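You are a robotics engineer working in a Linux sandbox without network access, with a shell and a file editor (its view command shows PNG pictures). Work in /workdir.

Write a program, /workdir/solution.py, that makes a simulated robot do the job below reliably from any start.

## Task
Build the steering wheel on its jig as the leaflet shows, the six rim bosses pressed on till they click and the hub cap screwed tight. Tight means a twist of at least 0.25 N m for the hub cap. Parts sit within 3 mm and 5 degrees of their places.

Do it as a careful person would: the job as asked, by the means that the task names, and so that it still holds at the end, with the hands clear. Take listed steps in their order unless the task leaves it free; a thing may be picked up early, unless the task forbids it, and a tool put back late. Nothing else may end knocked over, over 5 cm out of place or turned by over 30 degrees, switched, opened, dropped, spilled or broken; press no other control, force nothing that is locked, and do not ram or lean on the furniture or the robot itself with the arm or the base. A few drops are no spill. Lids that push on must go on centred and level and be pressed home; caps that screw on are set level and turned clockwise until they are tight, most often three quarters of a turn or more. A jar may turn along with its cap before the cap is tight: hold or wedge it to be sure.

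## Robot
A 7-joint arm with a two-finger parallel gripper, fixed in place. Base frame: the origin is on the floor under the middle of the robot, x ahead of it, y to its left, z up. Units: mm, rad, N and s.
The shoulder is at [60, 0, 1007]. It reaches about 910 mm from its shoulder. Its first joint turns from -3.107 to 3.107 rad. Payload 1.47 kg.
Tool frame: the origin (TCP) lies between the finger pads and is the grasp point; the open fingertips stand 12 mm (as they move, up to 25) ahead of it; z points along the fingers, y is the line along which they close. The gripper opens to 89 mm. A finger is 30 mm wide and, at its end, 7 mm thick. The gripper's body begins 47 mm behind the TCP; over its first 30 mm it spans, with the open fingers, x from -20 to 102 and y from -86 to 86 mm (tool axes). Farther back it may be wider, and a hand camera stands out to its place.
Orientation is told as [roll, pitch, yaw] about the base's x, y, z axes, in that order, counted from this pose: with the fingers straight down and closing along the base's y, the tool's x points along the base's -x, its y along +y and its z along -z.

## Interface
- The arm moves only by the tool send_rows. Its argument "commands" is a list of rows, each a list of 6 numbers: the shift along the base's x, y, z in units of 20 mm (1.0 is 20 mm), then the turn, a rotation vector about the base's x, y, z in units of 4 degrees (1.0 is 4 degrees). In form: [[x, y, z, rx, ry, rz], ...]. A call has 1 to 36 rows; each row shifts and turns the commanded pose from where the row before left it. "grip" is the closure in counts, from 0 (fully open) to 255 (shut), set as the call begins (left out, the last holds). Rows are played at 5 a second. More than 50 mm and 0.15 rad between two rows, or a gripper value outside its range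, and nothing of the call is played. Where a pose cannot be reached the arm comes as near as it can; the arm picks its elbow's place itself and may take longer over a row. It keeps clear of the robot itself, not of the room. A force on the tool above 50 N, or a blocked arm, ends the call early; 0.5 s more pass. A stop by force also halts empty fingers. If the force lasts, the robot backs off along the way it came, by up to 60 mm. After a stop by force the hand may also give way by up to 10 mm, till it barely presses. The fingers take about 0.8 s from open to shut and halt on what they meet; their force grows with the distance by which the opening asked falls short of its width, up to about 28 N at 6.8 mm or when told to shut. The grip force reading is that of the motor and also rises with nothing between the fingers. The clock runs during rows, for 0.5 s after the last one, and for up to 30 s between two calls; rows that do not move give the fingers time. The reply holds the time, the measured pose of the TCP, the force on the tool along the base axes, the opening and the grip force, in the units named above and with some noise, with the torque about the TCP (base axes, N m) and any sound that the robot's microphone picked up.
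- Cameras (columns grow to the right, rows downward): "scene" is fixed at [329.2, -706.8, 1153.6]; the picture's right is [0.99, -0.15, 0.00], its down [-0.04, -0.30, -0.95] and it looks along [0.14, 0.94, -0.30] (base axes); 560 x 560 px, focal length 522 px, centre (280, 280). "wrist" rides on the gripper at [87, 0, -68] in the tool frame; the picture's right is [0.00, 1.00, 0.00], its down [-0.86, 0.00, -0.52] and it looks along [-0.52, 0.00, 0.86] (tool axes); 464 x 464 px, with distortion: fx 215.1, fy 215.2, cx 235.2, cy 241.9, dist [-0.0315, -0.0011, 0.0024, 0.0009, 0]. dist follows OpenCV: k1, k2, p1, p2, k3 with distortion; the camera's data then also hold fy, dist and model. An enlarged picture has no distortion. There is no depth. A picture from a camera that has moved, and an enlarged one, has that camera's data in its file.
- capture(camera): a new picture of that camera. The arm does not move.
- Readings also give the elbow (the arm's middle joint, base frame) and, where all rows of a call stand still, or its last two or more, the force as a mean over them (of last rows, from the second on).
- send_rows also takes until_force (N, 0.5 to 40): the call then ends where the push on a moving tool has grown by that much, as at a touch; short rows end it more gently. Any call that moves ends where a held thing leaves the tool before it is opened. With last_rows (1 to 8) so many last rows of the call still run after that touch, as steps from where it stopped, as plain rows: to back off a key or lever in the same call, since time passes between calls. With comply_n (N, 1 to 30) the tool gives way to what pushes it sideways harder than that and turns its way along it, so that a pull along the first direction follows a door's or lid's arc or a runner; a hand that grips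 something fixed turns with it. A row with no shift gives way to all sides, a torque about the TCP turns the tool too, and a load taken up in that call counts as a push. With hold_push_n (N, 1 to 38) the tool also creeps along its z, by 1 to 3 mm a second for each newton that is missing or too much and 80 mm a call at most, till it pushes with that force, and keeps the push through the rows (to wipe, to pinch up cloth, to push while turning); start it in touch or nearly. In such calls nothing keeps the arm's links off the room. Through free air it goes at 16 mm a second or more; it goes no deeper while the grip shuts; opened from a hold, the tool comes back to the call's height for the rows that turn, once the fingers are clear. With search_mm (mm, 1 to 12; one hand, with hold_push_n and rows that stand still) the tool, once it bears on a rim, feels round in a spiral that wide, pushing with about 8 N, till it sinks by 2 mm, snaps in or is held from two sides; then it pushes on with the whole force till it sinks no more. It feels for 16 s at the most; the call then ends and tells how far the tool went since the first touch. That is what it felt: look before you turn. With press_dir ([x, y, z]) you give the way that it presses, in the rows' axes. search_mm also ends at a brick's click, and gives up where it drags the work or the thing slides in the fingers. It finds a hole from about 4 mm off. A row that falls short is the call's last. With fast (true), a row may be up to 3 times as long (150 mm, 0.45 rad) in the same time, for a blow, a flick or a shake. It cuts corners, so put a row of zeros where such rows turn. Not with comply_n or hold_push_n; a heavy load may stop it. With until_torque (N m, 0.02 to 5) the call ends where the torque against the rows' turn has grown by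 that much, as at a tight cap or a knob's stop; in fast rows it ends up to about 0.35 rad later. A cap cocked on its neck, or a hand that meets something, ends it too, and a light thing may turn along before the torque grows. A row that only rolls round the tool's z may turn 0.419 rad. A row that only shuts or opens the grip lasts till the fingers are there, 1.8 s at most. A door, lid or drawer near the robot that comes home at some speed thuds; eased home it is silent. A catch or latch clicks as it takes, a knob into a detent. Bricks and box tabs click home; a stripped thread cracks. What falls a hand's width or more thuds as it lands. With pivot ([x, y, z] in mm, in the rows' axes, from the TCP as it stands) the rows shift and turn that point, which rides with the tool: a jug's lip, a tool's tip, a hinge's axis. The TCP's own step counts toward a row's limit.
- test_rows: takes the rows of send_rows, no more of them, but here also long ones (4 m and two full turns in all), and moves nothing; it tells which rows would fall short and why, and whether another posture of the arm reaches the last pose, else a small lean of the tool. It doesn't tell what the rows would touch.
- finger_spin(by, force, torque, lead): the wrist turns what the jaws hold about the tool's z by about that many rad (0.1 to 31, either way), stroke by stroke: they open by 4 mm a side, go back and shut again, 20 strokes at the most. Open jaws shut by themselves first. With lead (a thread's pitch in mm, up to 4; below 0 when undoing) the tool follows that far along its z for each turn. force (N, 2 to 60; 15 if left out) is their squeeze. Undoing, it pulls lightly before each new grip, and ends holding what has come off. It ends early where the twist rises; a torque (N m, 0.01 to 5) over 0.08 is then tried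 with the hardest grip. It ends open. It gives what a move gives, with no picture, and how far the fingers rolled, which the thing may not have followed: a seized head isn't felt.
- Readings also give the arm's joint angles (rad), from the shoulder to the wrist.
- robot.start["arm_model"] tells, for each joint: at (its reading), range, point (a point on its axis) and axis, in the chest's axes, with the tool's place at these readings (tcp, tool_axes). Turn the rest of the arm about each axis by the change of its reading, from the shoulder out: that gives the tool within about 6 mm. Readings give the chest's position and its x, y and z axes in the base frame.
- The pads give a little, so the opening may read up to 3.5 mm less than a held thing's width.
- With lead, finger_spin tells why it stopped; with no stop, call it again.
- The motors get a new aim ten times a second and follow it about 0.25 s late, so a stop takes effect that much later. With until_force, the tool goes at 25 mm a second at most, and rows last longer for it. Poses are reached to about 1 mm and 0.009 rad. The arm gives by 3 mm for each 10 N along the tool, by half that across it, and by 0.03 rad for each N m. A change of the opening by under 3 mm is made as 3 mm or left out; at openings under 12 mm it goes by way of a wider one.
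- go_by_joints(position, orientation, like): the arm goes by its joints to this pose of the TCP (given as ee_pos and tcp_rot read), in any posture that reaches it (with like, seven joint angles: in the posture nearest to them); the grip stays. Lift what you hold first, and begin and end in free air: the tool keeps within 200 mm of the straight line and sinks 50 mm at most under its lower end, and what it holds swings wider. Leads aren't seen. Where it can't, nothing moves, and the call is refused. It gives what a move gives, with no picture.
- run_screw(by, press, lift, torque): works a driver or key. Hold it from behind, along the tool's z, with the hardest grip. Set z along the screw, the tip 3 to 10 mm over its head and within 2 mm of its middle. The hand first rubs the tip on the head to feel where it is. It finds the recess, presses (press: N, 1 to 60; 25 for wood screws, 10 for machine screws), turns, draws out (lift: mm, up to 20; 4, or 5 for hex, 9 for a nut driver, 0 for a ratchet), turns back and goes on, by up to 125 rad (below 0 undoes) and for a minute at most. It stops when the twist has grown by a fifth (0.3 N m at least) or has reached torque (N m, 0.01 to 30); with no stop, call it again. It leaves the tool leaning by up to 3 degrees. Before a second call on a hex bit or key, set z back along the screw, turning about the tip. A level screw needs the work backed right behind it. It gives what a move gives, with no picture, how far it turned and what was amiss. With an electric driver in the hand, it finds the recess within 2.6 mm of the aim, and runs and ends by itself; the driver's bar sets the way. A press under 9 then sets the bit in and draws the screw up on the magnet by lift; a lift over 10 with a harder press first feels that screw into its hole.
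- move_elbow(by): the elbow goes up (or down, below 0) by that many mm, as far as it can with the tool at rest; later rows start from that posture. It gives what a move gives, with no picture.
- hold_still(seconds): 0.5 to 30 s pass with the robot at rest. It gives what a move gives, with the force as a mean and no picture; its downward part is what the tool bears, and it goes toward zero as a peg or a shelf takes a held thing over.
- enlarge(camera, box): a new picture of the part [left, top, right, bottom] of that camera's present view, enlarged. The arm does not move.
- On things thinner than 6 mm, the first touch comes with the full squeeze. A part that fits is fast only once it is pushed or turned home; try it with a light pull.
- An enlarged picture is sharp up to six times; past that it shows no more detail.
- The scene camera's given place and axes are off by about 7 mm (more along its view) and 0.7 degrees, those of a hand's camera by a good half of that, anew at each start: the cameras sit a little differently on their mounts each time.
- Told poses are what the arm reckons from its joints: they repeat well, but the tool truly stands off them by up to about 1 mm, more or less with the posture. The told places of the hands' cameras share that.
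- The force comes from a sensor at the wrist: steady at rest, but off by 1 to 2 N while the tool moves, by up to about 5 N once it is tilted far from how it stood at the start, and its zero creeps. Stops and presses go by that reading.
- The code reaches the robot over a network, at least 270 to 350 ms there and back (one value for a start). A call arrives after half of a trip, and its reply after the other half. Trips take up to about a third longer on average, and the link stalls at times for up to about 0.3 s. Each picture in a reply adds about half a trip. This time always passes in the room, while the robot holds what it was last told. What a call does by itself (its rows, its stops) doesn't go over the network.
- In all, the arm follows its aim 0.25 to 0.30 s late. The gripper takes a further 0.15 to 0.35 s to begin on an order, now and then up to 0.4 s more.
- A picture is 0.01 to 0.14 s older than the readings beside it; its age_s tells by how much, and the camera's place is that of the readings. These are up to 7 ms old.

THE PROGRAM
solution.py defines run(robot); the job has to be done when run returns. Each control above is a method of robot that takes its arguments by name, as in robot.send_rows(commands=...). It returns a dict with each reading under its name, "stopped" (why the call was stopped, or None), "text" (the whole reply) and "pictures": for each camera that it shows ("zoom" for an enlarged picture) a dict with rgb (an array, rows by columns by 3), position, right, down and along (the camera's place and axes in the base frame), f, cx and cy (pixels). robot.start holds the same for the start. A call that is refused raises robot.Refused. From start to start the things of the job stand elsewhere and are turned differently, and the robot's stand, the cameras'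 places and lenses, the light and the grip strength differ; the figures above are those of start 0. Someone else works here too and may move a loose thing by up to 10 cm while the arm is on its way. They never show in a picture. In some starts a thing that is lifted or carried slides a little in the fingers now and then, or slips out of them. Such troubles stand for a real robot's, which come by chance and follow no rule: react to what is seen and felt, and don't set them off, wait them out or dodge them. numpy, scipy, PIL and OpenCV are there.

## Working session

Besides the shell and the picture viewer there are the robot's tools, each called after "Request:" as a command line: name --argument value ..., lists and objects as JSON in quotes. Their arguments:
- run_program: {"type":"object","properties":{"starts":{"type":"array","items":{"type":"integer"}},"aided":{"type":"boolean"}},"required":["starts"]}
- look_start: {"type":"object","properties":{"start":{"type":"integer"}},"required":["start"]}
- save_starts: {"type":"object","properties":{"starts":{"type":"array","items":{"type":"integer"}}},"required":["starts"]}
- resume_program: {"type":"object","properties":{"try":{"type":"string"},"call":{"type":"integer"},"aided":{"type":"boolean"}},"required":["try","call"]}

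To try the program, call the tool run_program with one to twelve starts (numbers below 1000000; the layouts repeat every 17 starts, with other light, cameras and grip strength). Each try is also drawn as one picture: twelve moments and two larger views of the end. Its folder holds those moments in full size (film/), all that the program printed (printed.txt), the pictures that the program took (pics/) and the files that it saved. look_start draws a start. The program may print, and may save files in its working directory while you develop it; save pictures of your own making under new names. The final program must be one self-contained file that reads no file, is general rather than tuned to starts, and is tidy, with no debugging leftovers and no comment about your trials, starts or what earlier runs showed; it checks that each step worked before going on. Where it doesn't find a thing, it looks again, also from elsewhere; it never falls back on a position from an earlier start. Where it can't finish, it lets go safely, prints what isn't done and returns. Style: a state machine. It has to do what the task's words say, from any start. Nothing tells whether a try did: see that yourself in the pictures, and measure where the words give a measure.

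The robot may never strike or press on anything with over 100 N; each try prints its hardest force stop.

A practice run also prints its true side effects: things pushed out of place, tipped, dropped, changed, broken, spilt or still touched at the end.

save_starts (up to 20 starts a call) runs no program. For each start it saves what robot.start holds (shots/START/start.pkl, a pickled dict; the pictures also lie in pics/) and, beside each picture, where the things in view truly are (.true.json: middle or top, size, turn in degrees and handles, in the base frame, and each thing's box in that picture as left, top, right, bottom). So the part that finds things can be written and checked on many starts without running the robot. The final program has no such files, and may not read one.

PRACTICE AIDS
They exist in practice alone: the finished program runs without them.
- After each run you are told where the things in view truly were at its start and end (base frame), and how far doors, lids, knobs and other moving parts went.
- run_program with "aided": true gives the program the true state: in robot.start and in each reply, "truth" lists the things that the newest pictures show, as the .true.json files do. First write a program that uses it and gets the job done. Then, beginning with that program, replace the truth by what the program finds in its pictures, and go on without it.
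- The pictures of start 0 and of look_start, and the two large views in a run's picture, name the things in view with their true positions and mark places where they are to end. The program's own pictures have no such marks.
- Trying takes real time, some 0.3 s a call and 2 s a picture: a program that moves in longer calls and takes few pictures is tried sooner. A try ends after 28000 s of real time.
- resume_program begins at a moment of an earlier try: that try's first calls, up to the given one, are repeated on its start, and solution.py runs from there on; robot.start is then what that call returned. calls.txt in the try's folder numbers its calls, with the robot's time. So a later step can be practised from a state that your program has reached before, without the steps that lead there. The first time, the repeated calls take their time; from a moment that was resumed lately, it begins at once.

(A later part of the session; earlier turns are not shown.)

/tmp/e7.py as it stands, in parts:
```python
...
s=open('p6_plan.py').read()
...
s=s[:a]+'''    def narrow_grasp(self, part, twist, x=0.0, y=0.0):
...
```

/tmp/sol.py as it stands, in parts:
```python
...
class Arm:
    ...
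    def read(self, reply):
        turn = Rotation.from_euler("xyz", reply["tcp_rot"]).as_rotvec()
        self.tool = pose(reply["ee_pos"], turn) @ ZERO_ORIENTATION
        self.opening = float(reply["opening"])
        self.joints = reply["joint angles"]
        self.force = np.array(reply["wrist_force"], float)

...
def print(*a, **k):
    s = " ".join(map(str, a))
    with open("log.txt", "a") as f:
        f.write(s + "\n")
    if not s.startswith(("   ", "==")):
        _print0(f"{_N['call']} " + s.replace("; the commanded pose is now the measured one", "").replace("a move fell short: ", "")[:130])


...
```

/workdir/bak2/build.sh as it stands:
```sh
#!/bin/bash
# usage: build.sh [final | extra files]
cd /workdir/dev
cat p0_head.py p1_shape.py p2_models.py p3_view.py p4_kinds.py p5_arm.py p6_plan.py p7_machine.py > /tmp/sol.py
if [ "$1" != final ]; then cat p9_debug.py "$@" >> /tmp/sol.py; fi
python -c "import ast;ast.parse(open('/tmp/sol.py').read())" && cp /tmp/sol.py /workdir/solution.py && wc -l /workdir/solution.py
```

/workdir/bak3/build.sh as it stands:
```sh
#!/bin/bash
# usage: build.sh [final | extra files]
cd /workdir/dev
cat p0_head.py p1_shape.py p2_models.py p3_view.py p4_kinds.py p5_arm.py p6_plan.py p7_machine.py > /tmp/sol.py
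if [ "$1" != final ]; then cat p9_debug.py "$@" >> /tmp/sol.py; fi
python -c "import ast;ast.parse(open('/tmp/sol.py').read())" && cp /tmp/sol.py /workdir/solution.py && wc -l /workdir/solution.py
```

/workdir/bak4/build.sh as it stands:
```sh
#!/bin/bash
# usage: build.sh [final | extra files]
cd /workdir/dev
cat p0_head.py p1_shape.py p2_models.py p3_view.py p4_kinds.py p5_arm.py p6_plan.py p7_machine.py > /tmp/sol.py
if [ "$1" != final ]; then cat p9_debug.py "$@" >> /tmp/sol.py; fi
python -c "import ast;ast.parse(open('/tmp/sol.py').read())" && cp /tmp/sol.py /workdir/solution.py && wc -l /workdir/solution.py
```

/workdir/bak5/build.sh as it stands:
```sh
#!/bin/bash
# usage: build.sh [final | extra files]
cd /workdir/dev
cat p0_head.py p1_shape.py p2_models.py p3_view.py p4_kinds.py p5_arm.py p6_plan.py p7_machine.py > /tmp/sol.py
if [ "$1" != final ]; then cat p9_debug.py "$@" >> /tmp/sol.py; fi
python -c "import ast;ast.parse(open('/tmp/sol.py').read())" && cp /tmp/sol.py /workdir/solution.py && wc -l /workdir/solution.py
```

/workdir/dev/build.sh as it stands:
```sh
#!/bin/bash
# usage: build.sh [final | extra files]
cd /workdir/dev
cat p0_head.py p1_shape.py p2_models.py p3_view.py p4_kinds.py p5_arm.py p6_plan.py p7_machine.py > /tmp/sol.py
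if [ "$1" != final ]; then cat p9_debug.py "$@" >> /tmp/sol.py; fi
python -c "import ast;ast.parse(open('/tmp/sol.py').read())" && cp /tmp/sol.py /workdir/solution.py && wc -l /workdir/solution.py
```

Request:
run_program --starts '[141,142,143,144,145,146,147,148,149,150,151,152]'

```text
start 141: the program ran to its end; ended at 1071 s after 565 calls; force stops 0; side effects: none; picture: runs/047_start141/film.png
truly, at the start (base frame, mm): wheel spoke middle [186.0, 414.0, 753.0], turned -12.0 degrees; wheel spoke middle [44.0, 516.0, 753.0], turned -131.0 degrees; wheel spoke middle [-66.0, 641.0, 753.0], turned -100.0 degrees; wheel spoke middle [309.0, 605.0, 753.0], turned 40.0 degrees; wheel spoke middle [224.0, 630.0, 753.0], turned -137.0 degrees; wheel spoke middle [128.0, 725.0, 753.0], turned 105.0 degrees; rim segment middle [383.0, 80.0, 750.0], turned 17.0 degrees; rim segment middle [527.0, 9.0, 750.0], turned 83.0 degrees; rim segment middle [798.0, -11.0, 750.0], turned -157.0 degrees; rim segment middle [785.0, 273.0, 750.0], turned -37.0 degrees; rim segment middle [616.0, 356.0, 750.0], turned 34.0 degrees; rim segment middle [486.0, 153.0, 750.0], turned -111.0 degrees; rim boss middle [656.0, 144.0, 746.0], turned -99.0 degrees; rim boss middle [664.0, -10.0, 746.0], turned -30.0 degrees; rim boss middle [830.0, 144.0, 746.0], turned 158.0 degrees; rim boss middle [529.0, 210.0, 746.0], turned 124.0 degrees
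truly, at the end (base frame, mm): wheel spoke middle [449.0, 244.0, 771.0], turned -45.0 degrees; wheel spoke middle [357.0, 219.0, 771.0], turned -105.0 degrees; wheel spoke middle [290.0, 287.0, 771.0], turned -165.0 degrees; wheel spoke middle [406.0, 403.0, 771.0], turned 75.0 degrees; wheel spoke middle [315.0, 379.0, 771.0], turned 135.0 degrees; wheel spoke middle [474.0, 336.0, 771.0], turned 15.0 degrees; rim segment middle [355.0, 411.0, 768.0], turned 105.0 degrees; rim segment middle [282.0, 339.0, 768.0], turned 165.0 degrees; rim segment middle [309.0, 239.0, 768.0], turned -135.0 degrees; rim segment middle [455.0, 384.0, 768.0], turned 45.0 degrees; rim segment middle [481.0, 285.0, 768.0], turned -15.0 degrees; rim segment middle [408.0, 211.0, 768.0], turned -75.0 degrees; rim boss middle [306.0, 388.0, 784.0], turned -53.0 degrees; rim boss middle [458.0, 235.0, 784.0], turned -4.0 degrees; rim boss middle [278.0, 284.0, 784.0], turned -154.0 degrees; rim boss middle [409.0, 415.0, 784.0], turned 144.0 degrees
256 CARRY: stopped in row 4: the held thing left the tool
497 CARRY: stopped in row 4: the held thing left the tool
548 INSERT: the hub cap stays 5.7 mm over its seat
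565 spoke: done
565 rim segment: done
565 rim boss: done
565 hub cap: done

start 142: the program ran to its end; ended at 1576 s after 740 calls; force stops 0; side effects: none; picture: runs/047_start142/film.png
truly, at the start (base frame, mm): wheel spoke middle [359.0, 253.0, 753.0], turned -179.0 degrees; wheel spoke middle [458.0, 530.0, 753.0], turned 4.0 degrees; wheel spoke middle [347.0, 393.0, 753.0], turned 58.0 degrees; wheel spoke middle [621.0, 247.0, 753.0], turned 172.0 degrees; wheel spoke middle [346.0, 181.0, 753.0], turned -176.0 degrees; wheel spoke middle [603.0, 400.0, 753.0], turned -39.0 degrees; rim segment middle [361.0, -194.0, 750.0], turned -128.0 degrees; rim segment middle [351.0, -334.0, 750.0], turned 150.0 degrees; rim segment middle [552.0, -520.0, 750.0], turned -29.0 degrees; rim segment middle [490.0, -209.0, 750.0], turned 78.0 degrees; rim segment middle [636.0, -18.0, 750.0], turned -5.0 degrees; rim segment middle [559.0, -377.0, 750.0], turned -98.0 degrees; rim boss middle [445.0, -390.0, 746.0], turned 80.0 degrees; rim boss middle [477.0, -306.0, 746.0], turned 154.0 degrees; rim boss middle [645.0, -225.0, 746.0], turned 31.0 degrees; rim boss middle [699.0, -515.0, 746.0], turned 0.0 degrees
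truly, at the end (base frame, mm): wheel spoke middle [440.0, -95.0, 771.0], turned -90.0 degrees; wheel spoke middle [522.0, 47.0, 771.0], turned 30.0 degrees; wheel spoke middle [522.0, -47.0, 771.0], turned -30.0 degrees; wheel spoke middle [357.0, -47.0, 771.0], turned -150.0 degrees; wheel spoke middle [358.0, 48.0, 771.0], turned 150.0 degrees; wheel spoke middle [440.0, 95.0, 771.0], turned 90.0 degrees; rim segment middle [388.0, -89.0, 768.0], turned -120.0 degrees; rim segment middle [337.0, 0.0, 768.0], turned -180.0 degrees; rim segment middle [543.0, 0.0, 768.0], turned 0.0 degrees; rim segment middle [389.0, 90.0, 768.0], turned 120.0 degrees; rim segment middle [492.0, 89.0, 768.0], turned 60.0 degrees; rim segment middle [491.0, -89.0, 768.0], turned -60.0 degrees; rim boss middle [347.0, 54.0, 784.0], turned -80.0 degrees; rim boss middle [440.0, -108.0, 784.0], turned 167.0 degrees; rim boss middle [440.0, 108.0, 784.0], turned 89.0 degrees; rim boss middle [533.0, -53.0, 784.0], turned 44.0 degrees
297 CARRY: stopped in row 11: the held thing left the tool
308 SEEK  boss 0.99 up -1.0 z 6 rjig 158
317 CARRY: stopped in row 7: the held thing left the tool
329 SEEK  boss 0.97 up -1.0 z 6 rjig 203
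340 SEEK  boss 0.99 up -1.0 z 6 rjig 157
419 SEEK  boss 0.99 up -1.0 z 6 rjig 222
496 SEEK  boss 0.94 up -0.0 z 13 rjig 252
520 SEEK  boss 0.99 up -1.0 z 6 rjig 211
557 SEEK  boss 0.96 up 0.0 z 13 rjig 219
566 PARK: stopped in row 8: the held thing left the tool
587 SEEK  boss 0.96 up -0.0 z 13 rjig 253
713 CARRY: stopped in row 4: the held thing left the tool
740 spoke: done
740 rim segment: done
740 rim boss: done
740 hub cap: done

start 143: the program ran to its end; ended at 959 s after 508 calls; force stops 0; side effects: none; picture: runs/047_start143/film.png
truly, at the start (base frame, mm): wheel spoke middle [601.0, 35.0, 753.0], turned -21.0 degrees; wheel spoke middle [376.0, 133.0, 753.0], turned 166.0 degrees; wheel spoke middle [410.0, 279.0, 753.0], turned -142.0 degrees; wheel spoke middle [576.0, 153.0, 753.0], turned -176.0 degrees; wheel spoke middle [619.0, 260.0, 753.0], turned -3.0 degrees; wheel spoke middle [476.0, 438.0, 753.0], turned 90.0 degrees; rim segment middle [333.0, -666.0, 750.0], turned 152.0 degrees; rim segment middle [303.0, -238.0, 750.0], turned -140.0 degrees; rim segment middle [356.0, -464.0, 750.0], turned -114.0 degrees; rim segment middle [345.0, -338.0, 750.0], turned -108.0 degrees; rim segment middle [753.0, -385.0, 750.0], turned 166.0 degrees; rim segment middle [651.0, -305.0, 750.0], turned -180.0 degrees; rim boss middle [471.0, -324.0, 746.0], turned 18.0 degrees; rim boss middle [562.0, -528.0, 746.0], turned -10.0 degrees; rim boss middle [493.0, -624.0, 746.0], turned 156.0 degrees; rim boss middle [533.0, -351.0, 746.0], turned -86.0 degrees
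truly, at the end (base frame, mm): wheel spoke middle [523.0, -147.0, 771.0], turned -30.0 degrees; wheel spoke middle [440.0, -4.0, 771.0], turned 90.0 degrees; wheel spoke middle [357.0, -52.0, 771.0], turned 150.0 degrees; wheel spoke middle [357.0, -147.0, 771.0], turned -150.0 degrees; wheel spoke middle [522.0, -52.0, 771.0], turned 30.0 degrees; wheel spoke middle [440.0, -195.0, 771.0], turned -90.0 degrees; rim segment middle [336.0, -100.0, 768.0], turned -180.0 degrees; rim segment middle [388.0, -189.0, 768.0], turned -120.0 degrees; rim segment middle [388.0, -10.0, 768.0], turned 120.0 degrees; rim segment middle [492.0, -189.0, 768.0], turned -60.0 degrees; rim segment middle [544.0, -99.0, 768.0], turned 0.0 degrees; rim segment middle [492.0, -10.0, 768.0], turned 60.0 degrees; rim boss middle [346.0, -154.0, 784.0], turned 33.0 degrees; rim boss middle [533.0, -45.0, 784.0], turned 35.0 degrees; rim boss middle [346.0, -46.0, 784.0], turned -159.0 degrees; rim boss middle [534.0, -154.0, 784.0], turned -71.0 degrees
508 spoke: done
508 rim segment: done
508 rim boss: done
508 hub cap: done

start 144: the program ran to its end; ended at 990 s after 515 calls; force stops 0; side effects: none; picture: runs/047_start144/film.png
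truly, at the start (base frame, mm): wheel spoke middle [168.0, 452.0, 753.0], turned -86.0 degrees; wheel spoke middle [44.0, 533.0, 753.0], turned -132.0 degrees; wheel spoke middle [-95.0, 618.0, 753.0], turned 138.0 degrees; wheel spoke middle [291.0, 653.0, 753.0], turned -141.0 degrees; wheel spoke middle [174.0, 662.0, 753.0], turned -133.0 degrees; wheel spoke middle [104.0, 760.0, 753.0], turned -109.0 degrees; rim segment middle [404.0, 154.0, 750.0], turned -50.0 degrees; rim segment middle [457.0, 77.0, 750.0], turned 105.0 degrees; rim segment middle [825.0, 174.0, 750.0], turned -24.0 degrees; rim segment middle [546.0, 278.0, 750.0], turned -158.0 degrees; rim segment middle [719.0, 300.0, 750.0], turned -12.0 degrees; rim segment middle [546.0, 129.0, 750.0], turned 46.0 degrees; rim boss middle [681.0, -37.0, 746.0], turned -101.0 degrees; rim boss middle [613.0, 186.0, 746.0], turned 90.0 degrees; rim boss middle [700.0, 109.0, 746.0], turned -27.0 degrees; rim boss middle [567.0, 446.0, 746.0], turned -71.0 degrees
truly, at the end (base frame, mm): wheel spoke middle [322.0, 254.0, 771.0], turned -105.0 degrees; wheel spoke middle [438.0, 371.0, 771.0], turned 15.0 degrees; wheel spoke middle [371.0, 438.0, 771.0], turned 75.0 degrees; wheel spoke middle [414.0, 279.0, 771.0], turned -45.0 degrees; wheel spoke middle [254.0, 321.0, 771.0], turned -165.0 degrees; wheel spoke middle [279.0, 413.0, 771.0], turned 135.0 degrees; rim segment middle [374.0, 246.0, 768.0], turned -75.0 degrees; rim segment middle [247.0, 373.0, 768.0], turned 165.0 degrees; rim segment middle [273.0, 273.0, 768.0], turned -135.0 degrees; rim segment middle [446.0, 319.0, 768.0], turned -15.0 degrees; rim segment middle [419.0, 419.0, 768.0], turned 45.0 degrees; rim segment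 middle [320.0, 446.0, 768.0], turned 105.0 degrees; rim boss middle [270.0, 422.0, 784.0], turned -42.0 degrees; rim boss middle [450.0, 374.0, 784.0], turned 118.0 degrees; rim boss middle [374.0, 450.0, 784.0], turned 19.0 degrees; rim boss middle [423.0, 270.0, 784.0], turned -132.0 degrees
515 spoke: done
515 rim segment: done
515 rim boss: done
515 hub cap: done

start 145: the program ran to its end; ended at 1050 s after 548 calls; force stops 0; side effects: none; picture: runs/047_start145/film.png
truly, at the start (base frame, mm): wheel spoke middle [148.0, 444.0, 753.0], turned -132.0 degrees; wheel spoke middle [70.0, 500.0, 753.0], turned -126.0 degrees; wheel spoke middle [-79.0, 618.0, 753.0], turned -166.0 degrees; wheel spoke middle [220.0, 410.0, 753.0], turned -131.0 degrees; wheel spoke middle [204.0, 633.0, 753.0], turned -150.0 degrees; wheel spoke middle [130.0, 744.0, 753.0], turned -100.0 degrees; rim segment middle [751.0, 280.0, 750.0], turned 105.0 degrees; rim segment middle [611.0, -35.0, 750.0], turned 126.0 degrees; rim segment middle [724.0, -107.0, 750.0], turned -76.0 degrees; rim segment middle [278.0, 164.0, 750.0], turned -156.0 degrees; rim segment middle [625.0, 199.0, 750.0], turned 41.0 degrees; rim segment middle [699.0, 135.0, 750.0], turned -52.0 degrees; rim boss middle [753.0, 36.0, 746.0], turned -131.0 degrees; rim boss middle [435.0, 127.0, 746.0], turned 178.0 degrees; rim boss middle [825.0, 178.0, 746.0], turned 64.0 degrees; rim boss middle [491.0, 108.0, 746.0], turned -98.0 degrees
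truly, at the end (base frame, mm): wheel spoke middle [357.0, 219.0, 771.0], turned -105.0 degrees; wheel spoke middle [314.0, 378.0, 771.0], turned 135.0 degrees; wheel spoke middle [474.0, 336.0, 771.0], turned 15.0 degrees; wheel spoke middle [289.0, 286.0, 771.0], turned -165.0 degrees; wheel spoke middle [406.0, 403.0, 771.0], turned 75.0 degrees; wheel spoke middle [449.0, 243.0, 771.0], turned -45.0 degrees; rim segment middle [308.0, 238.0, 768.0], turned -135.0 degrees; rim segment middle [282.0, 337.0, 768.0], turned 164.0 degrees; rim segment middle [408.0, 210.0, 768.0], turned -75.0 degrees; rim segment middle [455.0, 384.0, 768.0], turned 46.0 degrees; rim segment middle [355.0, 411.0, 768.0], turned 105.0 degrees; rim segment middle [482.0, 284.0, 768.0], turned -15.0 degrees; rim boss middle [305.0, 387.0, 784.0], turned -71.0 degrees; rim boss middle [409.0, 415.0, 784.0], turned -152.0 degrees; rim boss middle [277.0, 283.0, 784.0], turned 96.0 degrees; rim boss middle [458.0, 234.0, 784.0], turned -83.0 degrees
143 INSERT: the spoke stays 8.8 mm over its seat
152 INSERT: the spoke stays 7.4 mm over its seat
413 CARRY: stopped in row 5: the held thing left the tool
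521 LOOK: the hub cap isn't where it was
548 spoke: done
548 rim segment: done
548 rim boss: done
548 hub cap: done

start 146: the program ran to its end; ended at 1013 s after 530 calls; force stops 0; side effects: none; picture: runs/047_start146/film.png
truly, at the start (base frame, mm): wheel spoke middle [329.0, 333.0, 753.0], turned -111.0 degrees; wheel spoke middle [374.0, 472.0, 753.0], turned -167.0 degrees; wheel spoke middle [416.0, 665.0, 753.0], turned 83.0 degrees; wheel spoke middle [612.0, 412.0, 753.0], turned -173.0 degrees; wheel spoke middle [580.0, 500.0, 753.0], turned -179.0 degrees; wheel spoke middle [597.0, 609.0, 753.0], turned 160.0 degrees; rim segment middle [328.0, -40.0, 750.0], turned 4.0 degrees; rim segment middle [590.0, -201.0, 750.0], turned 163.0 degrees; rim segment middle [765.0, -193.0, 750.0], turned -161.0 degrees; rim segment middle [582.0, -85.0, 750.0], turned 116.0 degrees; rim segment middle [334.0, -224.0, 750.0], turned -121.0 degrees; rim segment middle [474.0, -366.0, 750.0], turned 138.0 degrees; rim boss middle [331.0, -342.0, 746.0], turned -25.0 degrees; rim boss middle [480.0, -142.0, 746.0], turned 42.0 degrees; rim boss middle [679.0, -126.0, 746.0], turned -7.0 degrees; rim boss middle [520.0, -230.0, 746.0], turned -118.0 degrees
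truly, at the end (base frame, mm): wheel spoke middle [358.0, 103.0, 771.0], turned -150.0 degrees; wheel spoke middle [522.0, 198.0, 771.0], turned 30.0 degrees; wheel spoke middle [522.0, 102.0, 771.0], turned -30.0 degrees; wheel spoke middle [357.0, 197.0, 771.0], turned 150.0 degrees; wheel spoke middle [440.0, 55.0, 771.0], turned -90.0 degrees; wheel spoke middle [440.0, 246.0, 771.0], turned 90.0 degrees; rim segment middle [492.0, 240.0, 768.0], turned 60.0 degrees; rim segment middle [388.0, 61.0, 768.0], turned -120.0 degrees; rim segment middle [543.0, 150.0, 768.0], turned 0.0 degrees; rim segment middle [388.0, 239.0, 768.0], turned 120.0 degrees; rim segment middle [492.0, 61.0, 768.0], turned -60.0 degrees; rim segment middle [337.0, 150.0, 768.0], turned 180.0 degrees; rim boss middle [440.0, 42.0, 784.0], turned 21.0 degrees; rim boss middle [346.0, 204.0, 784.0], turned 88.0 degrees; rim boss middle [440.0, 259.0, 784.0], turned 38.0 degrees; rim boss middle [347.0, 96.0, 784.0], turned -74.0 degrees
102 GRIP: the spoke has been moved
207 INSERT: the spoke stays 7.4 mm over its seat
530 spoke: done
530 rim segment: done
530 rim boss: done
530 hub cap: done

start 147: the program ran to its end; ended at 1061 s after 546 calls; force stops 0; side effects: none; picture: runs/047_start147/film.png
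truly, at the start (base frame, mm): wheel spoke middle [114.0, 402.0, 753.0], turned -2.0 degrees; wheel spoke middle [35.0, 549.0, 753.0], turned -135.0 degrees; wheel spoke middle [-65.0, 681.0, 753.0], turned -29.0 degrees; wheel spoke middle [251.0, 619.0, 753.0], turned -135.0 degrees; wheel spoke middle [195.0, 679.0, 753.0], turned 47.0 degrees; wheel spoke middle [123.0, 780.0, 753.0], turned -152.0 degrees; rim segment middle [483.0, 230.0, 750.0], turned 137.0 degrees; rim segment middle [713.0, -62.0, 750.0], turned -58.0 degrees; rim segment middle [513.0, 53.0, 750.0], turned -51.0 degrees; rim segment middle [591.0, 327.0, 750.0], turned -54.0 degrees; rim segment middle [781.0, 42.0, 750.0], turned -157.0 degrees; rim segment middle [731.0, 322.0, 750.0], turned -83.0 degrees; rim boss middle [621.0, 9.0, 746.0], turned 3.0 degrees; rim boss middle [582.0, 115.0, 746.0], turned -71.0 degrees; rim boss middle [896.0, 181.0, 746.0], turned 50.0 degrees; rim boss middle [810.0, 282.0, 746.0], turned 54.0 degrees
truly, at the end (base frame, mm): wheel spoke middle [438.0, 371.0, 771.0], turned 15.0 degrees; wheel spoke middle [255.0, 321.0, 771.0], turned -165.0 degrees; wheel spoke middle [414.0, 279.0, 771.0], turned -45.0 degrees; wheel spoke middle [321.0, 254.0, 771.0], turned -105.0 degrees; wheel spoke middle [371.0, 438.0, 771.0], turned 75.0 degrees; wheel spoke middle [279.0, 414.0, 771.0], turned 135.0 degrees; rim segment middle [247.0, 373.0, 768.0], turned 165.0 degrees; rim segment middle [320.0, 446.0, 768.0], turned 105.0 degrees; rim segment middle [446.0, 319.0, 768.0], turned -15.0 degrees; rim segment middle [373.0, 246.0, 768.0], turned -75.0 degrees; rim segment middle [420.0, 419.0, 768.0], turned 45.0 degrees; rim segment middle [273.0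, 273.0, 768.0], turned -135.0 degrees; rim boss middle [242.0, 318.0, 784.0], turned 62.0 degrees; rim boss middle [450.0, 374.0, 784.0], turned -41.0 degrees; rim boss middle [423.0, 270.0, 784.0], turned 65.0 degrees; rim boss middle [374.0, 450.0, 784.0], turned 99.0 degrees
546 spoke: done
546 rim segment: done
546 rim boss: done
546 hub cap: done

start 148: the program ran to its end; ended at 1000 s after 533 calls; force stops 0; side effects: none; picture: runs/047_start148/film.png
truly, at the start (base frame, mm): wheel spoke middle [383.0, 481.0, 753.0], turned -105.0 degrees; wheel spoke middle [262.0, 525.0, 753.0], turned -82.0 degrees; wheel spoke middle [516.0, 634.0, 753.0], turned -90.0 degrees; wheel spoke middle [368.0, 329.0, 753.0], turned -160.0 degrees; wheel spoke middle [581.0, 475.0, 753.0], turned -178.0 degrees; wheel spoke middle [622.0, 621.0, 753.0], turned -123.0 degrees; rim segment middle [318.0, -122.0, 750.0], turned -171.0 degrees; rim segment middle [609.0, -207.0, 750.0], turned -106.0 degrees; rim segment middle [449.0, -398.0, 750.0], turned 78.0 degrees; rim segment middle [285.0, 15.0, 750.0], turned 165.0 degrees; rim segment middle [513.0, -207.0, 750.0], turned 1.0 degrees; rim segment middle [684.0, -318.0, 750.0], turned -91.0 degrees; rim boss middle [378.0, -253.0, 746.0], turned -40.0 degrees; rim boss middle [417.0, -163.0, 746.0], turned -128.0 degrees; rim boss middle [303.0, -368.0, 746.0], turned -175.0 degrees; rim boss middle [506.0, -317.0, 746.0], turned 139.0 degrees
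truly, at the end (base frame, mm): wheel spoke middle [357.0, 103.0, 771.0], turned -150.0 degrees; wheel spoke middle [522.0, 198.0, 771.0], turned 30.0 degrees; wheel spoke middle [440.0, 55.0, 771.0], turned -90.0 degrees; wheel spoke middle [357.0, 197.0, 771.0], turned 150.0 degrees; wheel spoke middle [522.0, 103.0, 771.0], turned -30.0 degrees; wheel spoke middle [440.0, 245.0, 771.0], turned 90.0 degrees; rim segment middle [543.0, 150.0, 768.0], turned 0.0 degrees; rim segment middle [491.0, 60.0, 768.0], turned -59.0 degrees; rim segment middle [491.0, 239.0, 768.0], turned 60.0 degrees; rim segment middle [388.0, 239.0, 768.0], turned 120.0 degrees; rim segment middle [337.0, 150.0, 768.0], turned 180.0 degrees; rim segment middle [388.0, 61.0, 768.0], turned -120.0 degrees; rim boss middle [533.0, 204.0, 784.0], turned 33.0 degrees; rim boss middle [440.0, 42.0, 784.0], turned -98.0 degrees; rim boss middle [440.0, 258.0, 784.0], turned -84.0 degrees; rim boss middle [346.0, 204.0, 784.0], turned -159.0 degrees
533 spoke: done
533 rim segment: done
533 rim boss: done
533 hub cap: done

start 149: the program ran to its end; ended at 961 s after 488 calls; force stops 0; side effects: none; picture: runs/047_start149/film.png
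truly, at the start (base frame, mm): wheel spoke middle [420.0, 166.0, 753.0], turned -173.0 degrees; wheel spoke middle [377.0, 305.0, 753.0], turned 179.0 degrees; wheel spoke middle [371.0, 411.0, 753.0], turned 175.0 degrees; wheel spoke middle [572.0, 270.0, 753.0], turned -175.0 degrees; wheel spoke middle [553.0, 358.0, 753.0], turned 175.0 degrees; wheel spoke middle [563.0, 516.0, 753.0], turned -57.0 degrees; rim segment middle [335.0, -202.0, 750.0], turned -115.0 degrees; rim segment middle [339.0, -289.0, 750.0], turned -85.0 degrees; rim segment middle [344.0, -551.0, 750.0], turned 172.0 degrees; rim segment middle [523.0, -210.0, 750.0], turned 5.0 degrees; rim segment middle [602.0, -352.0, 750.0], turned 39.0 degrees; rim segment middle [610.0, -187.0, 750.0], turned -172.0 degrees; rim boss middle [278.0, -413.0, 746.0], turned -13.0 degrees; rim boss middle [300.0, -365.0, 746.0], turned -157.0 degrees; rim boss middle [691.0, -309.0, 746.0], turned 136.0 degrees; rim boss middle [717.0, -381.0, 746.0], turned 91.0 degrees
truly, at the end (base frame, mm): wheel spoke middle [358.0, -48.0, 771.0], turned -150.0 degrees; wheel spoke middle [522.0, 48.0, 771.0], turned 30.0 degrees; wheel spoke middle [522.0, -47.0, 771.0], turned -30.0 degrees; wheel spoke middle [357.0, 48.0, 771.0], turned 150.0 degrees; wheel spoke middle [440.0, -96.0, 771.0], turned -90.0 degrees; wheel spoke middle [440.0, 95.0, 771.0], turned 90.0 degrees; rim segment middle [389.0, -89.0, 768.0], turned -120.0 degrees; rim segment middle [337.0, 0.0, 768.0], turned -179.0 degrees; rim segment middle [492.0, -90.0, 768.0], turned -59.0 degrees; rim segment middle [492.0, 89.0, 768.0], turned 60.0 degrees; rim segment middle [388.0, 90.0, 768.0], turned 120.0 degrees; rim segment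 middle [544.0, 0.0, 768.0], turned 0.0 degrees; rim boss middle [440.0, 108.0, 784.0], turned 58.0 degrees; rim boss middle [440.0, -108.0, 784.0], turned -113.0 degrees; rim boss middle [346.0, 54.0, 784.0], turned -179.0 degrees; rim boss middle [533.0, -54.0, 784.0], turned 121.0 degrees
488 spoke: done
488 rim segment: done
488 rim boss: done
488 hub cap: done

start 150: the program ran to its end; ended at 957 s after 510 calls; force stops 0; side effects: none; picture: runs/047_start150/film.png
truly, at the start (base frame, mm): wheel spoke middle [385.0, 660.0, 753.0], turned -171.0 degrees; wheel spoke middle [361.0, 382.0, 753.0], turned -51.0 degrees; wheel spoke middle [376.0, 531.0, 753.0], turned 174.0 degrees; wheel spoke middle [536.0, 411.0, 753.0], turned -171.0 degrees; wheel spoke middle [550.0, 491.0, 753.0], turned -180.0 degrees; wheel spoke middle [586.0, 621.0, 753.0], turned -151.0 degrees; rim segment middle [319.0, -49.0, 750.0], turned -173.0 degrees; rim segment middle [338.0, -157.0, 750.0], turned -92.0 degrees; rim segment middle [382.0, -222.0, 750.0], turned -80.0 degrees; rim segment middle [603.0, -47.0, 750.0], turned 66.0 degrees; rim segment middle [422.0, -18.0, 750.0], turned 89.0 degrees; rim segment middle [660.0, -385.0, 750.0], turned 6.0 degrees; rim boss middle [520.0, -152.0, 746.0], turned -83.0 degrees; rim boss middle [485.0, -86.0, 746.0], turned -84.0 degrees; rim boss middle [272.0, 60.0, 746.0], turned 136.0 degrees; rim boss middle [400.0, -281.0, 746.0], turned -94.0 degrees
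truly, at the end (base frame, mm): wheel spoke middle [440.0, 54.0, 771.0], turned -90.0 degrees; wheel spoke middle [522.0, 197.0, 771.0], turned 30.0 degrees; wheel spoke middle [522.0, 103.0, 771.0], turned -30.0 degrees; wheel spoke middle [357.0, 102.0, 771.0], turned -150.0 degrees; wheel spoke middle [358.0, 197.0, 771.0], turned 150.0 degrees; wheel spoke middle [440.0, 245.0, 771.0], turned 90.0 degrees; rim segment middle [337.0, 150.0, 768.0], turned 180.0 degrees; rim segment middle [492.0, 60.0, 768.0], turned -59.0 degrees; rim segment middle [388.0, 60.0, 768.0], turned -120.0 degrees; rim segment middle [388.0, 239.0, 768.0], turned 120.0 degrees; rim segment middle [492.0, 239.0, 768.0], turned 60.0 degrees; rim segment middle [543.0, 150.0, 768.0], turned 0.0 degrees; rim boss middle [440.0, 258.0, 784.0], turned -40.0 degrees; rim boss middle [347.0, 204.0, 784.0], turned -40.0 degrees; rim boss middle [533.0, 96.0, 784.0], turned 135.0 degrees; rim boss middle [440.0, 42.0, 784.0], turned -48.0 degrees
510 spoke: done
510 rim segment: done
510 rim boss: done
510 hub cap: done

start 151: the program ran to its end; ended at 922 s after 490 calls; force stops 0; side effects: none; picture: runs/047_start151/film.png
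truly, at the start (base frame, mm): wheel spoke middle [70.0, 535.0, 753.0], turned -44.0 degrees; wheel spoke middle [180.0, 408.0, 753.0], turned -113.0 degrees; wheel spoke middle [-28.0, 529.0, 753.0], turned 132.0 degrees; wheel spoke middle [299.0, 676.0, 753.0], turned 48.0 degrees; wheel spoke middle [132.0, 661.0, 753.0], turned -156.0 degrees; wheel spoke middle [-54.0, 686.0, 753.0], turned 43.0 degrees; rim segment middle [551.0, 10.0, 750.0], turned 140.0 degrees; rim segment middle [568.0, 386.0, 750.0], turned -46.0 degrees; rim segment middle [750.0, 342.0, 750.0], turned -9.0 degrees; rim segment middle [509.0, 223.0, 750.0], turned -162.0 degrees; rim segment middle [653.0, -95.0, 750.0], turned 58.0 degrees; rim segment middle [673.0, 121.0, 750.0], turned 110.0 degrees; rim boss middle [501.0, 37.0, 746.0], turned -136.0 degrees; rim boss middle [440.0, 173.0, 746.0], turned -2.0 degrees; rim boss middle [350.0, 156.0, 746.0], turned -138.0 degrees; rim boss middle [768.0, 84.0, 746.0], turned -53.0 degrees
truly, at the end (base frame, mm): wheel spoke middle [254.0, 321.0, 771.0], turned -165.0 degrees; wheel spoke middle [321.0, 254.0, 771.0], turned -105.0 degrees; wheel spoke middle [438.0, 371.0, 771.0], turned 15.0 degrees; wheel spoke middle [371.0, 438.0, 771.0], turned 75.0 degrees; wheel spoke middle [414.0, 279.0, 771.0], turned -45.0 degrees; wheel spoke middle [279.0, 414.0, 771.0], turned 135.0 degrees; rim segment middle [274.0, 273.0, 768.0], turned -135.0 degrees; rim segment middle [373.0, 246.0, 768.0], turned -75.0 degrees; rim segment middle [420.0, 420.0, 768.0], turned 45.0 degrees; rim segment middle [447.0, 319.0, 768.0], turned -15.0 degrees; rim segment middle [320.0, 446.0, 768.0], turned 105.0 degrees; rim segment middle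 [247.0, 373.0, 768.0], turned 165.0 degrees; rim boss middle [318.0, 242.0, 784.0], turned -91.0 degrees; rim boss middle [270.0, 423.0, 784.0], turned 27.0 degrees; rim boss middle [242.0, 318.0, 784.0], turned -108.0 degrees; rim boss middle [423.0, 270.0, 784.0], turned -23.0 degrees
490 spoke: done
490 rim segment: done
490 rim boss: done
490 hub cap: done

start 152: the program ran to its end; ended at 940 s after 484 calls; force stops 0; side effects: none; picture: runs/047_start152/film.png
truly, at the start (base frame, mm): wheel spoke middle [327.0, 218.0, 753.0], turned -80.0 degrees; wheel spoke middle [384.0, 347.0, 753.0], turned -177.0 degrees; wheel spoke middle [378.0, 506.0, 753.0], turned 140.0 degrees; wheel spoke middle [541.0, 261.0, 753.0], turned -178.0 degrees; wheel spoke middle [654.0, 341.0, 753.0], turned 171.0 degrees; wheel spoke middle [548.0, 458.0, 753.0], turned -159.0 degrees; rim segment middle [352.0, -233.0, 750.0], turned -85.0 degrees; rim segment middle [601.0, -339.0, 750.0], turned -63.0 degrees; rim segment middle [372.0, -366.0, 750.0], turned 22.0 degrees; rim segment middle [543.0, -488.0, 750.0], turned -3.0 degrees; rim segment middle [461.0, -283.0, 750.0], turned 169.0 degrees; rim segment middle [565.0, -223.0, 750.0], turned -150.0 degrees; rim boss middle [287.0, -161.0, 746.0], turned 63.0 degrees; rim boss middle [312.0, -453.0, 746.0], turned -174.0 degrees; rim boss middle [354.0, -153.0, 746.0], turned -163.0 degrees; rim boss middle [369.0, -489.0, 746.0], turned -75.0 degrees
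truly, at the end (base frame, mm): wheel spoke middle [522.0, -47.0, 771.0], turned -30.0 degrees; wheel spoke middle [440.0, 95.0, 771.0], turned 90.0 degrees; wheel spoke middle [522.0, 48.0, 771.0], turned 30.0 degrees; wheel spoke middle [357.0, -47.0, 771.0], turned -150.0 degrees; wheel spoke middle [440.0, -95.0, 771.0], turned -90.0 degrees; wheel spoke middle [358.0, 48.0, 771.0], turned 150.0 degrees; rim segment middle [492.0, -89.0, 768.0], turned -60.0 degrees; rim segment middle [337.0, 1.0, 768.0], turned -180.0 degrees; rim segment middle [388.0, 90.0, 768.0], turned 120.0 degrees; rim segment middle [491.0, 90.0, 768.0], turned 60.0 degrees; rim segment middle [543.0, 0.0, 768.0], turned 0.0 degrees; rim segment middle [388.0, -89.0, 768.0], turned -120.0 degrees; rim boss middle [347.0, 54.0, 784.0], turned 110.0 degrees; rim boss middle [440.0, 108.0, 784.0], turned -96.0 degrees; rim boss middle [346.0, -54.0, 784.0], turned -149.0 degrees; rim boss middle [440.0, -108.0, 784.0], turned -29.0 degrees
484 spoke: done
484 rim segment: done
484 rim boss: done
484 hub cap: done
```

```bash
cd /workdir/runs; for s in 047_start*; do echo "$s $(grep -h 'heard' $s/log.txt | sed 's/.*heard: //' | cut -c1-30 | sort | uniq -c | tr '\n' ';') $(grep finge $s/log.txt | grep '#' | sed 's/.*rolled: //' | cut -c1-100 | tr '\n' '+')"; done; for s in 145 146 141; do echo "---- $s"; f=047_start$s/log.txt; n=$(grep -n "stays" $f | head -1 | cut -d: -f1); sed -n "$((n-16)),$((n+1))p" $f | sed 's/ q\[.*az[-0-9.]*//' | cut -c1-150; done
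```

```text
047_start141       6 snap; 18.5 | strokes: 7+6.72 | strokes: 5 | stopped: the twist at the wrist rose to the torque asked for+
047_start142       6 snap; 18.5 | strokes: 7+6.562 | strokes: 5 | stopped: the twist at the wrist rose to the torque asked for+
047_start143       6 snap; 19.199 | strokes: 7+7.767 | strokes: 5 | stopped: the twist at the wrist rose to the torque asked for+
047_start144       6 snap; 18.326 | strokes: 7+6.737 | strokes: 5 | stopped: the twist at the wrist rose to the torque asked for+
047_start145       6 snap; 18.5 | strokes: 7+6.737 | strokes: 5 | stopped: the twist at the wrist rose to the torque asked for+
047_start146       6 snap; 18.151 | strokes: 7+6.912 | strokes: 5 | stopped: the twist at the wrist rose to the torque asked for+
047_start147       6 snap; 18.326 | strokes: 7+6.737 | strokes: 5 | stopped: the twist at the wrist rose to the torque asked for+
047_start148       6 snap; 18.326 | strokes: 7+6.737 | strokes: 5 | stopped: the twist at the wrist rose to the torque asked for+
047_start149       6 snap; 19.199 | strokes: 7+6.405 | strokes: 5 | stopped: the twist at the wrist rose to the torque asked for+
047_start150       6 snap; 18.326 | strokes: 7+6.772 | strokes: 5 | stopped: the twist at the wrist rose to the torque asked for+
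047_start151       6 snap; 18.326 | strokes: 7+6.754 | strokes: 5 | stopped: the twist at the wrist rose to the torque asked for+
047_start152       6 snap; 18.326 | strokes: 7+6.737 | strokes: 5 | stopped: the twist at the wrist rose to the torque asked for+
---- 145
   #133 t230 send_ 8 {'until_force': 6} p[ 88.  521.4 768.9] F[0.1 0.  0.2] Mz0.0 op32.5 
   #134 t232 send_ 1 {'grip': 254} p[ 88.1 521.5 769.3] F[0.3 0.  0.3] Mz-0.01 op17.1 
   #135 t234 send_ 4 {} p[ 87.2 522.1 801.1] F[ 0.   0.  -0.3] Mz0.0 op17.1 
== carry real 367 
   fit89 spoke sup 0.90 n220 try0/1 d[-0.3   1.31  0.25] r[0.3  0.08 1.  ] at[129.22 575.98 772.38] h-127 up1.000
   #137 t238 send_ 15 {} p[335.5 358.6 829.6] F[ 0.2 -0.1 -0.4] Mz0.0 op17.1 
== insert real 376 seat 3 twist -1.69
   fit90 spoke sup 0.90 n221 try2/3 d[ 0.08 -0.32 -0.01] r[ 0.07  0.15 -0.02] at[383.84 310.69 800.87] h135 up1.000
   fit91 wheel sup 0.84 n714 d[ 0.04  0.07 -0.  ] r[-0.   -0.   -0.11] at[383.02 310.42 740.37] h-45 up1.000
   #139 t241 send_ 6 {'until_force': 8} p[335.3 358.9 804.4] F[ 0.3 -0.1 -0.3] Mz0.0 op17.1 
   fit92 spoke sup 0.89 n221 try0/4 d[ 0.04 -0.21  0.01] r[-0.24 -0.17 -0.09] at[383.96 310.96 775.6 ] h135 up1.000
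   fit93 wheel sup 0.87 n479 d[0.2  0.16 0.  ] r[ 0.  -0.  -0.1] at[383.19 310.52 740.37] h-45 up1.000
   #141 t243 send_ 1 {'until_force': 8} p[335.4 358.8 804.7] F[ 0.1 -0.1 -0.1] Mz0.0 op17.1 
   #142 t246 send_ 14 {'until_force': 10} p[335.1 358.9 796.2] F[-0.1 -0.8  0.9] Mz-0.03 op17.1 stopped in row 10: TOUCH
   #143 t248 send_ 9 {'until_force': 10} p[335.  358.8 795.9] F[-0.1 -0.1 -0.1] Mz-0.01 op17.1 stopped in row 5: TOUCH
   gap 8.8
INSERT: the spoke stays 8.8 mm over its seat
== recover real 394 
---- 146
   #197 t345 send_ 8 {'until_force': 6} p[501.3 484.2 768. ] F[-0.5 -0.2  0.5] Mz-0.02 op32.5 
   #198 t346 send_ 1 {'grip': 254} p[501.3 484.2 768.2] F[-0.3 -0.3  0.4] Mz-0.01 op16.8 
   #199 t348 send_ 4 {} p[500.9 484.3 800.6] F[-0.3 -0.5 -0.3] Mz-0.02 op16.8 
== carry real 522 
   fit111 spoke sup 0.88 n338 try0/4 d[ 0.28 -0.02  0.01] r[0.04 0.   0.67] at[565.07 507.79 773.09] h-159 up1.000
   #201 t353 send_ 17 {} p[440.4 218.3 828.4] F[-0.3 -0.2  0.1] Mz-0.01 op16.8 
== insert real 529 seat 5 twist 1.06
   fit112 spoke sup 0.91 n336 try0/1 d[-0.07  0.24 -0.24] r[ 0.08 -0.29 -0.09] at[441.71 150.   801.1 ] h90 up1.000
   fit113 wheel sup 0.85 n1146 d[ 0.38 -0.1   0.  ] r[-0.    0.    0.01] at[441.06 149.73 740.37] h150 up1.000
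   #203 t356 send_ 6 {'until_force': 8} p[441.  218.2 803.3] F[-0.4 -0.3  0. ] Mz-0.02 op16.8 
   fit114 spoke sup 0.91 n337 try0/1 d[-0.2   0.04  0.15] r[-0.07  0.04 -0.04] at[441.91 149.66 775.46] h90 up1.000
   fit115 wheel sup 0.85 n1052 d[0.34 0.04 0.  ] r[-0.    0.   -0.07] at[440.89 149.86 740.37] h150 up1.000
   #205 t358 send_ 1 {'until_force': 8} p[440.9 218.1 803.3] F[-0.4 -0.3  0. ] Mz-0.02 op16.8 
   #206 t361 send_ 14 {'until_force': 10} p[440.  218.9 793.2] F[-2.6  0.3  1.6] Mz-0.03 op16.8 stopped in row 11: TOUCH
   #207 t363 send_ 7 {'until_force': 10} p[440.  218.6 793.3] F[-3.3  0.1  2.1] Mz-0.02 op17.2 stopped in row 4: TOUCH
   gap 7.4
INSERT: the spoke stays 7.4 mm over its seat
== recover real 546 
---- 141
   #538 t917 send_ 8 {'until_force': 6} p[392.3 545.5 769.7] F[0.3 0.2 0. ] Mz-0.02 op46.5 
   #539 t919 send_ 1 {'grip': 254} p[392.1 545.5 770. ] F[ 0.7  0.1 -0.2] Mz0.0 op31.2 
   #540 t921 send_ 4 {} p[392.3 545.2 802.1] F[ 0.5 -0.2 -3. ] Mz-0.01 op31.2 
== carry real 1598 
   fit287 cap sup 0.81 n294 try4/5 d[-0.87 -0.9   0.19] r[-0.41  0.09 14.16] at[391.   545.19 771.81] h18 up1.000
   #542 t924 send_ 8 {} p[382.6 312.7 829.5] F[ 0.6  0.1 -3.3] Mz-0.01 op31.2 
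== insert real 1605 seat 0 twist 0.00
   fit288 cap sup 0.86 n285 try2/5 d[-0.   -0.06  0.24] r[ -0.02  -0.71 -14.09] at[381.69 312.56 799.36] h44 up1.000
   fit289 wheel sup 0.72 n731 d[-0.13 -0.2  -0.  ] r[ 0.   -0.    0.06] at[381.45 312.26 740.07] h-165 up1.000
   #544 t926 send_ 1 {'until_force': 8} p[382.7 312.7 825. ] F[ 0.9 -0.6 -3. ] Mz-0.01 op31.2 
   fit290 cap sup 0.86 n286 try0/5 d[-0.   -0.04 -0.02] r[ 0.1  -0.06  0.12] at[381.46 312.74 794.73] h44 up1.000
   fit291 wheel sup 0.73 n633 d[ 0.07  0.14 -0.  ] r[ 0. -0.  0.] at[381.66 312.6  740.07] h-165 up1.000
   #546 t928 send_ 1 {'until_force': 8} p[383.2 312.8 825.1] F[ 0.5  0.  -2.9] Mz-0.01 op31.2 
   #547 t930 send_ 9 {'until_force': 10} p[383.3 312.9 820.4] F[ 0.2 -0.3 -3.2] Mz-0.01 op31.2 stopped in row 8: TOUCH
   #548 t932 send_ 6 {'until_force': 10} p[383.6 313.1 820.8] F[ 0.4  0.1 -2.8] Mz-0.01 op31.2 stopped in row 5: TOUCH
   gap 5.7
INSERT: the hub cap stays 5.7 mm over its seat
== recover real 1622 
```

```bash
cd /workdir/runs; cat > /tmp/res.py <<'E'
import re, glob, numpy as np, sys
def vec(s): return np.array([float(v) for v in s.split()])
rows = []
for f in sorted(sum((glob.glob(f'/workdir/runs/{r}_start*/log.txt') for r in sys.argv[1:]), [])):
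    L = open(f).read().split('\n')
    for i, l in enumerate(L):
        if l.startswith('   gap'):
            j = i
            while not L[j].startswith('=='): j -= 1
            if not L[j].startswith('== insert'): continue
            blk = L[j:i]
            fits = [k for k, b in enumerate(blk) if b.startswith('   fit')]
            pk, wk = fits[-2], fits[-1]
            kind = blk[pk].split()[1]
            if kind not in ('spoke', 'cap'): continue
            P = vec(re.search(r'at\[(.*?)\]', blk[pk]).group(1)); W = vec(re.search(r'at\[(.*?)\]', blk[wk]).group(1))
            t0 = vec(re.search(r' p\[(.*?)\]', blk[pk - 1]).group(1)); t1 = vec(re.search(r' p\[(.*?)\]', blk[wk + 1]).group(1))
            rows.append((np.linalg.norm((P - W + t1 - t0)[:2]), np.linalg.norm((P - W)[:2]), float(l.split()[1]), kind, len(fits) // 2))
a = np.array([r[:3] for r in rows])
print(len(a), 'looks', np.mean([r[4] for r in rows]))
for lo, hi in ((0, .3), (.3, .5), (.5, .7), (.7, .9), (.9, 1.2), (1.2, 9)):
    m = (a[:, 0] >= lo) & (a[:, 0] < hi); print(lo, hi, m.sum(), 'misses', (a[m, 2] > 2.5).sum())
print([(round(r[0], 2), r[2], r[3]) for r in rows if r[2] > 2.5])
E
python /tmp/res.py 044 046 047; grep -v "^   fit\|^   #" 047_start142/log.txt | sed -n '/left the tool/,$p' | grep -v "== survey\|== seek\|== choose\|== grip\|== carry\|== check\|gap\|== insert\|== press" | cut -c1-130 | head -60
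```

```text
222 looks 2.1036036036036037
0 0.3 32 misses 0
0.3 0.5 51 misses 2
0.5 0.7 38 misses 0
0.7 0.9 32 misses 0
0.9 1.2 46 misses 2
1.2 9 23 misses 1
[(np.float64(0.37), 5.6, 'spoke'), (np.float64(0.38), 5.7, 'cap'), (np.float64(0.93), 8.8, 'spoke'), (np.float64(1.43), 7.4, 'spoke'), (np.float64(0.97), 7.4, 'spoke')]
CARRY: a move fell short: stopped in row 11: the held thing left the tool; the commanded pose is now the measured one
== recover real 820 
SEEK  boss 0.99 up -1.0 z 6 rjig 158
== look real 862 rim boss at [ 552.13 -310.4   746.37] r582 fetch False lean 0 twist 0.04 open 43 site [-0.   0.   1.5]
CARRY: a move fell short: stopped in row 7: the held thing left the tool; the commanded pose is now the measured one
== recover real 901 
SEEK  boss 0.97 up -1.0 z 6 rjig 203
SEEK  boss 0.99 up -1.0 z 6 rjig 157
== look real 995 rim boss at [ 476.73 -306.77  746.37] r517 fetch False lean 0 twist 0.11 open 43 site [-0.  -0.   1.5]
== look real 1103 rim boss at [ 644.8  -225.85  746.37] r627 fetch False lean 0 twist -0.42 open 42 site [-0.  -0.   1.5]
== look real 1205 rim boss at [ 532.24 -127.78  746.81] r489 fetch True lean 0 twist -0.52 open 42 site [0.06 0.   6.5 ]
== park real 1225 
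SEEK  boss 0.99 up -1.0 z 6 rjig 222
== look real 1277 rim boss at [ 684.57 -442.98  746.37] r766 fetch True lean 17 twist 0.61 open 43 site [11.31  0.    5.69]
== park real 1307 
== look real 1332 rim boss at [ 572.7  -366.79  746.37] r630 fetch False lean 0 twist 0.10 open 43 site [-0.  -0.   1.5]
== look real 1426 rim boss at [ 570.65 -156.21  746.47] r534 fetch True lean 24 twist 0.09 open 43 site [-8.86 -2.37  2.85]
== park real 1441 
SEEK  boss 0.94 up -0.0 z 13 rjig 252
== look real 1525 rim boss at [ 527.27 -204.34  746.41] r510 fetch True lean 24 twist -0.14 open 43 site [9.21 0.05 2.89]
== park real 1547 
SEEK  boss 0.99 up -1.0 z 6 rjig 211
== look real 1596 rim boss at [ 533.82 -188.86  746.8 ] r510 fetch True lean 24 twist -0.09 open 43 site [-7.75 -4.5   3.  ]
== park real 1621 
SEEK  boss 0.96 up 0.0 z 13 rjig 219
== look real 1706 rim boss at [ 522.86 -203.53  753.17] r506 fetch True lean 16 twist 1.53 open 42 site [ 0.02  1.32 -0.76]
== park real 1727 
PARK: a move fell short: stopped in row 8: the held thing left the tool; the commanded pose is now the measured one
== recover real 1731 
SEEK  boss 0.96 up -0.0 z 13 rjig 253
== look real 1784 rim boss at [ 478.99 -265.15  746.37] r496 fetch False lean 0 twist 0.04 open 43 site [-0.  -0.   1.5]
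== look real 1880 rim boss at [ 699.32 -516.19  746.37] r822 fetch True lean 30 twist -0.12 open 43 site [ 7.34 -7.87  9.97]
== park real 1898 
== look real 1921 rim boss at [ 555.47 -390.28  746.37] r631 fetch False lean 0 twist -0.11 open 42 site [-0.  -0.   1.5]
== look real 2004 rim boss at [ 588.29 -204.8   753.11] r567 fetch True lean 52 twist -1.57 open 42 site [-2.36  2.28 -3.25]
== park real 2020 
== look real 2045 rim boss at [ 559.35 -204.3   746.37] r540 fetch False lean 0 twist 0.07 open 43 site [0.  0.  1.5]
== inspect real 2145 
== look real 2154 hub cap at [612.87 136.13 753.22] r569 fetch False lean 0 twist 0.05 open 47 site [-0.  -0.   5.5]
CARRY: a move fell short: stopped in row 4: the held thing left the tool; the commanded pose is now the measured one
== recover real 2177 
== look real 2185 hub cap at [601.11 134.66 753.22] r558 fetch False lean 0 twist -0.23 open 47 site [-0.  -0.   5.5]
== tighten real 2217 
== inspect real 2423 
spoke: done
rim segment: done
rim boss: done
hub cap: done
```

```bash
cd /workdir/dev; ./build.sh final; cd ..; cp solution.py final_048.py; grep -n "open(\|pickle\|truth\|imwrite\|time\.\|_N\[\|DEVELOP\|print(" solution.py; echo ---; grep -n "#" solution.py | grep -v "# -----" | cut -c1-140; echo ---; grep -n -i "trial\|start 0\|earlier\|debug\|todo" solution.py; awk 'length > 120' solution.py | wc -l; cd /tmp && python -c "
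import runpy; m = runpy.run_path('/workdir/solution.py'); print(callable(m['run']))"
```

```text
1985 /workdir/solution.py
1461:                print(f"{state.name}: {setback}")
1471:            print(f"{kind.name}: " + (f"NOT DONE, {missing} of {len(kind.seats)} not fitted" if missing else "done"))
1473:            print(remark)
1647:        print("The jig is not to be seen.")
1702:        print(f"No further {bench.due().name} is to be found.")
1741:            print(f"No {kind.name} can be brought to where it can be taken properly.")
---
23:BENCH_GUESS = 740.0     # a workbench's height, for the first look only; it is then felt
24:PLATE_TOP = 12.0        # the jig's plate over the bench
758:LYING = (10, 10, 1e-3, 1e-5, 1e-5, 0.2)         # how freely a pose is fitted: shifts, then turns
983:HOVER = 70.0            # how far the hand stands back from a grasp to look
984:TRAVEL_HEIGHT = 60.0    # over the bench; the wheel and all loose parts are lower
985:ON_ITS_SIDE = 1.7       # turned back at least so far, an overturned part doesn't fall on its back again
1005:    rocks_back = (abs(off - 1.35) < 0.24) & (kind is BOSS)      # its dome outweighs its foot
1144:            credible = (shown > 0.05 or kind is CAP) and self.is_new(Part(kind, frame))   # the cap mirrors all colours
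1433:PINCH = Z * 17.0        # where the pads hold a part, in the tool frame
1436:# Where to look over the bench from: the turn from the jig, radius, height and pitch.
1447:        self.part = self.grasp = self.held = self.seat = None   # the part in work; 'held' is its pose in the tool frame
1448:        self.fetching = False                                   # it is only being brought to a better place
1450:        self.thorough_surveys = 0                               # since a part was last found
1452:        self.setbacks = self.retries = 0                        # in all, and with this grip
1453:        self.misses = self.detours = 0                          # since a part last went home
1475:    # ---- helpers
1631:    # ---- states
---
0
True
```

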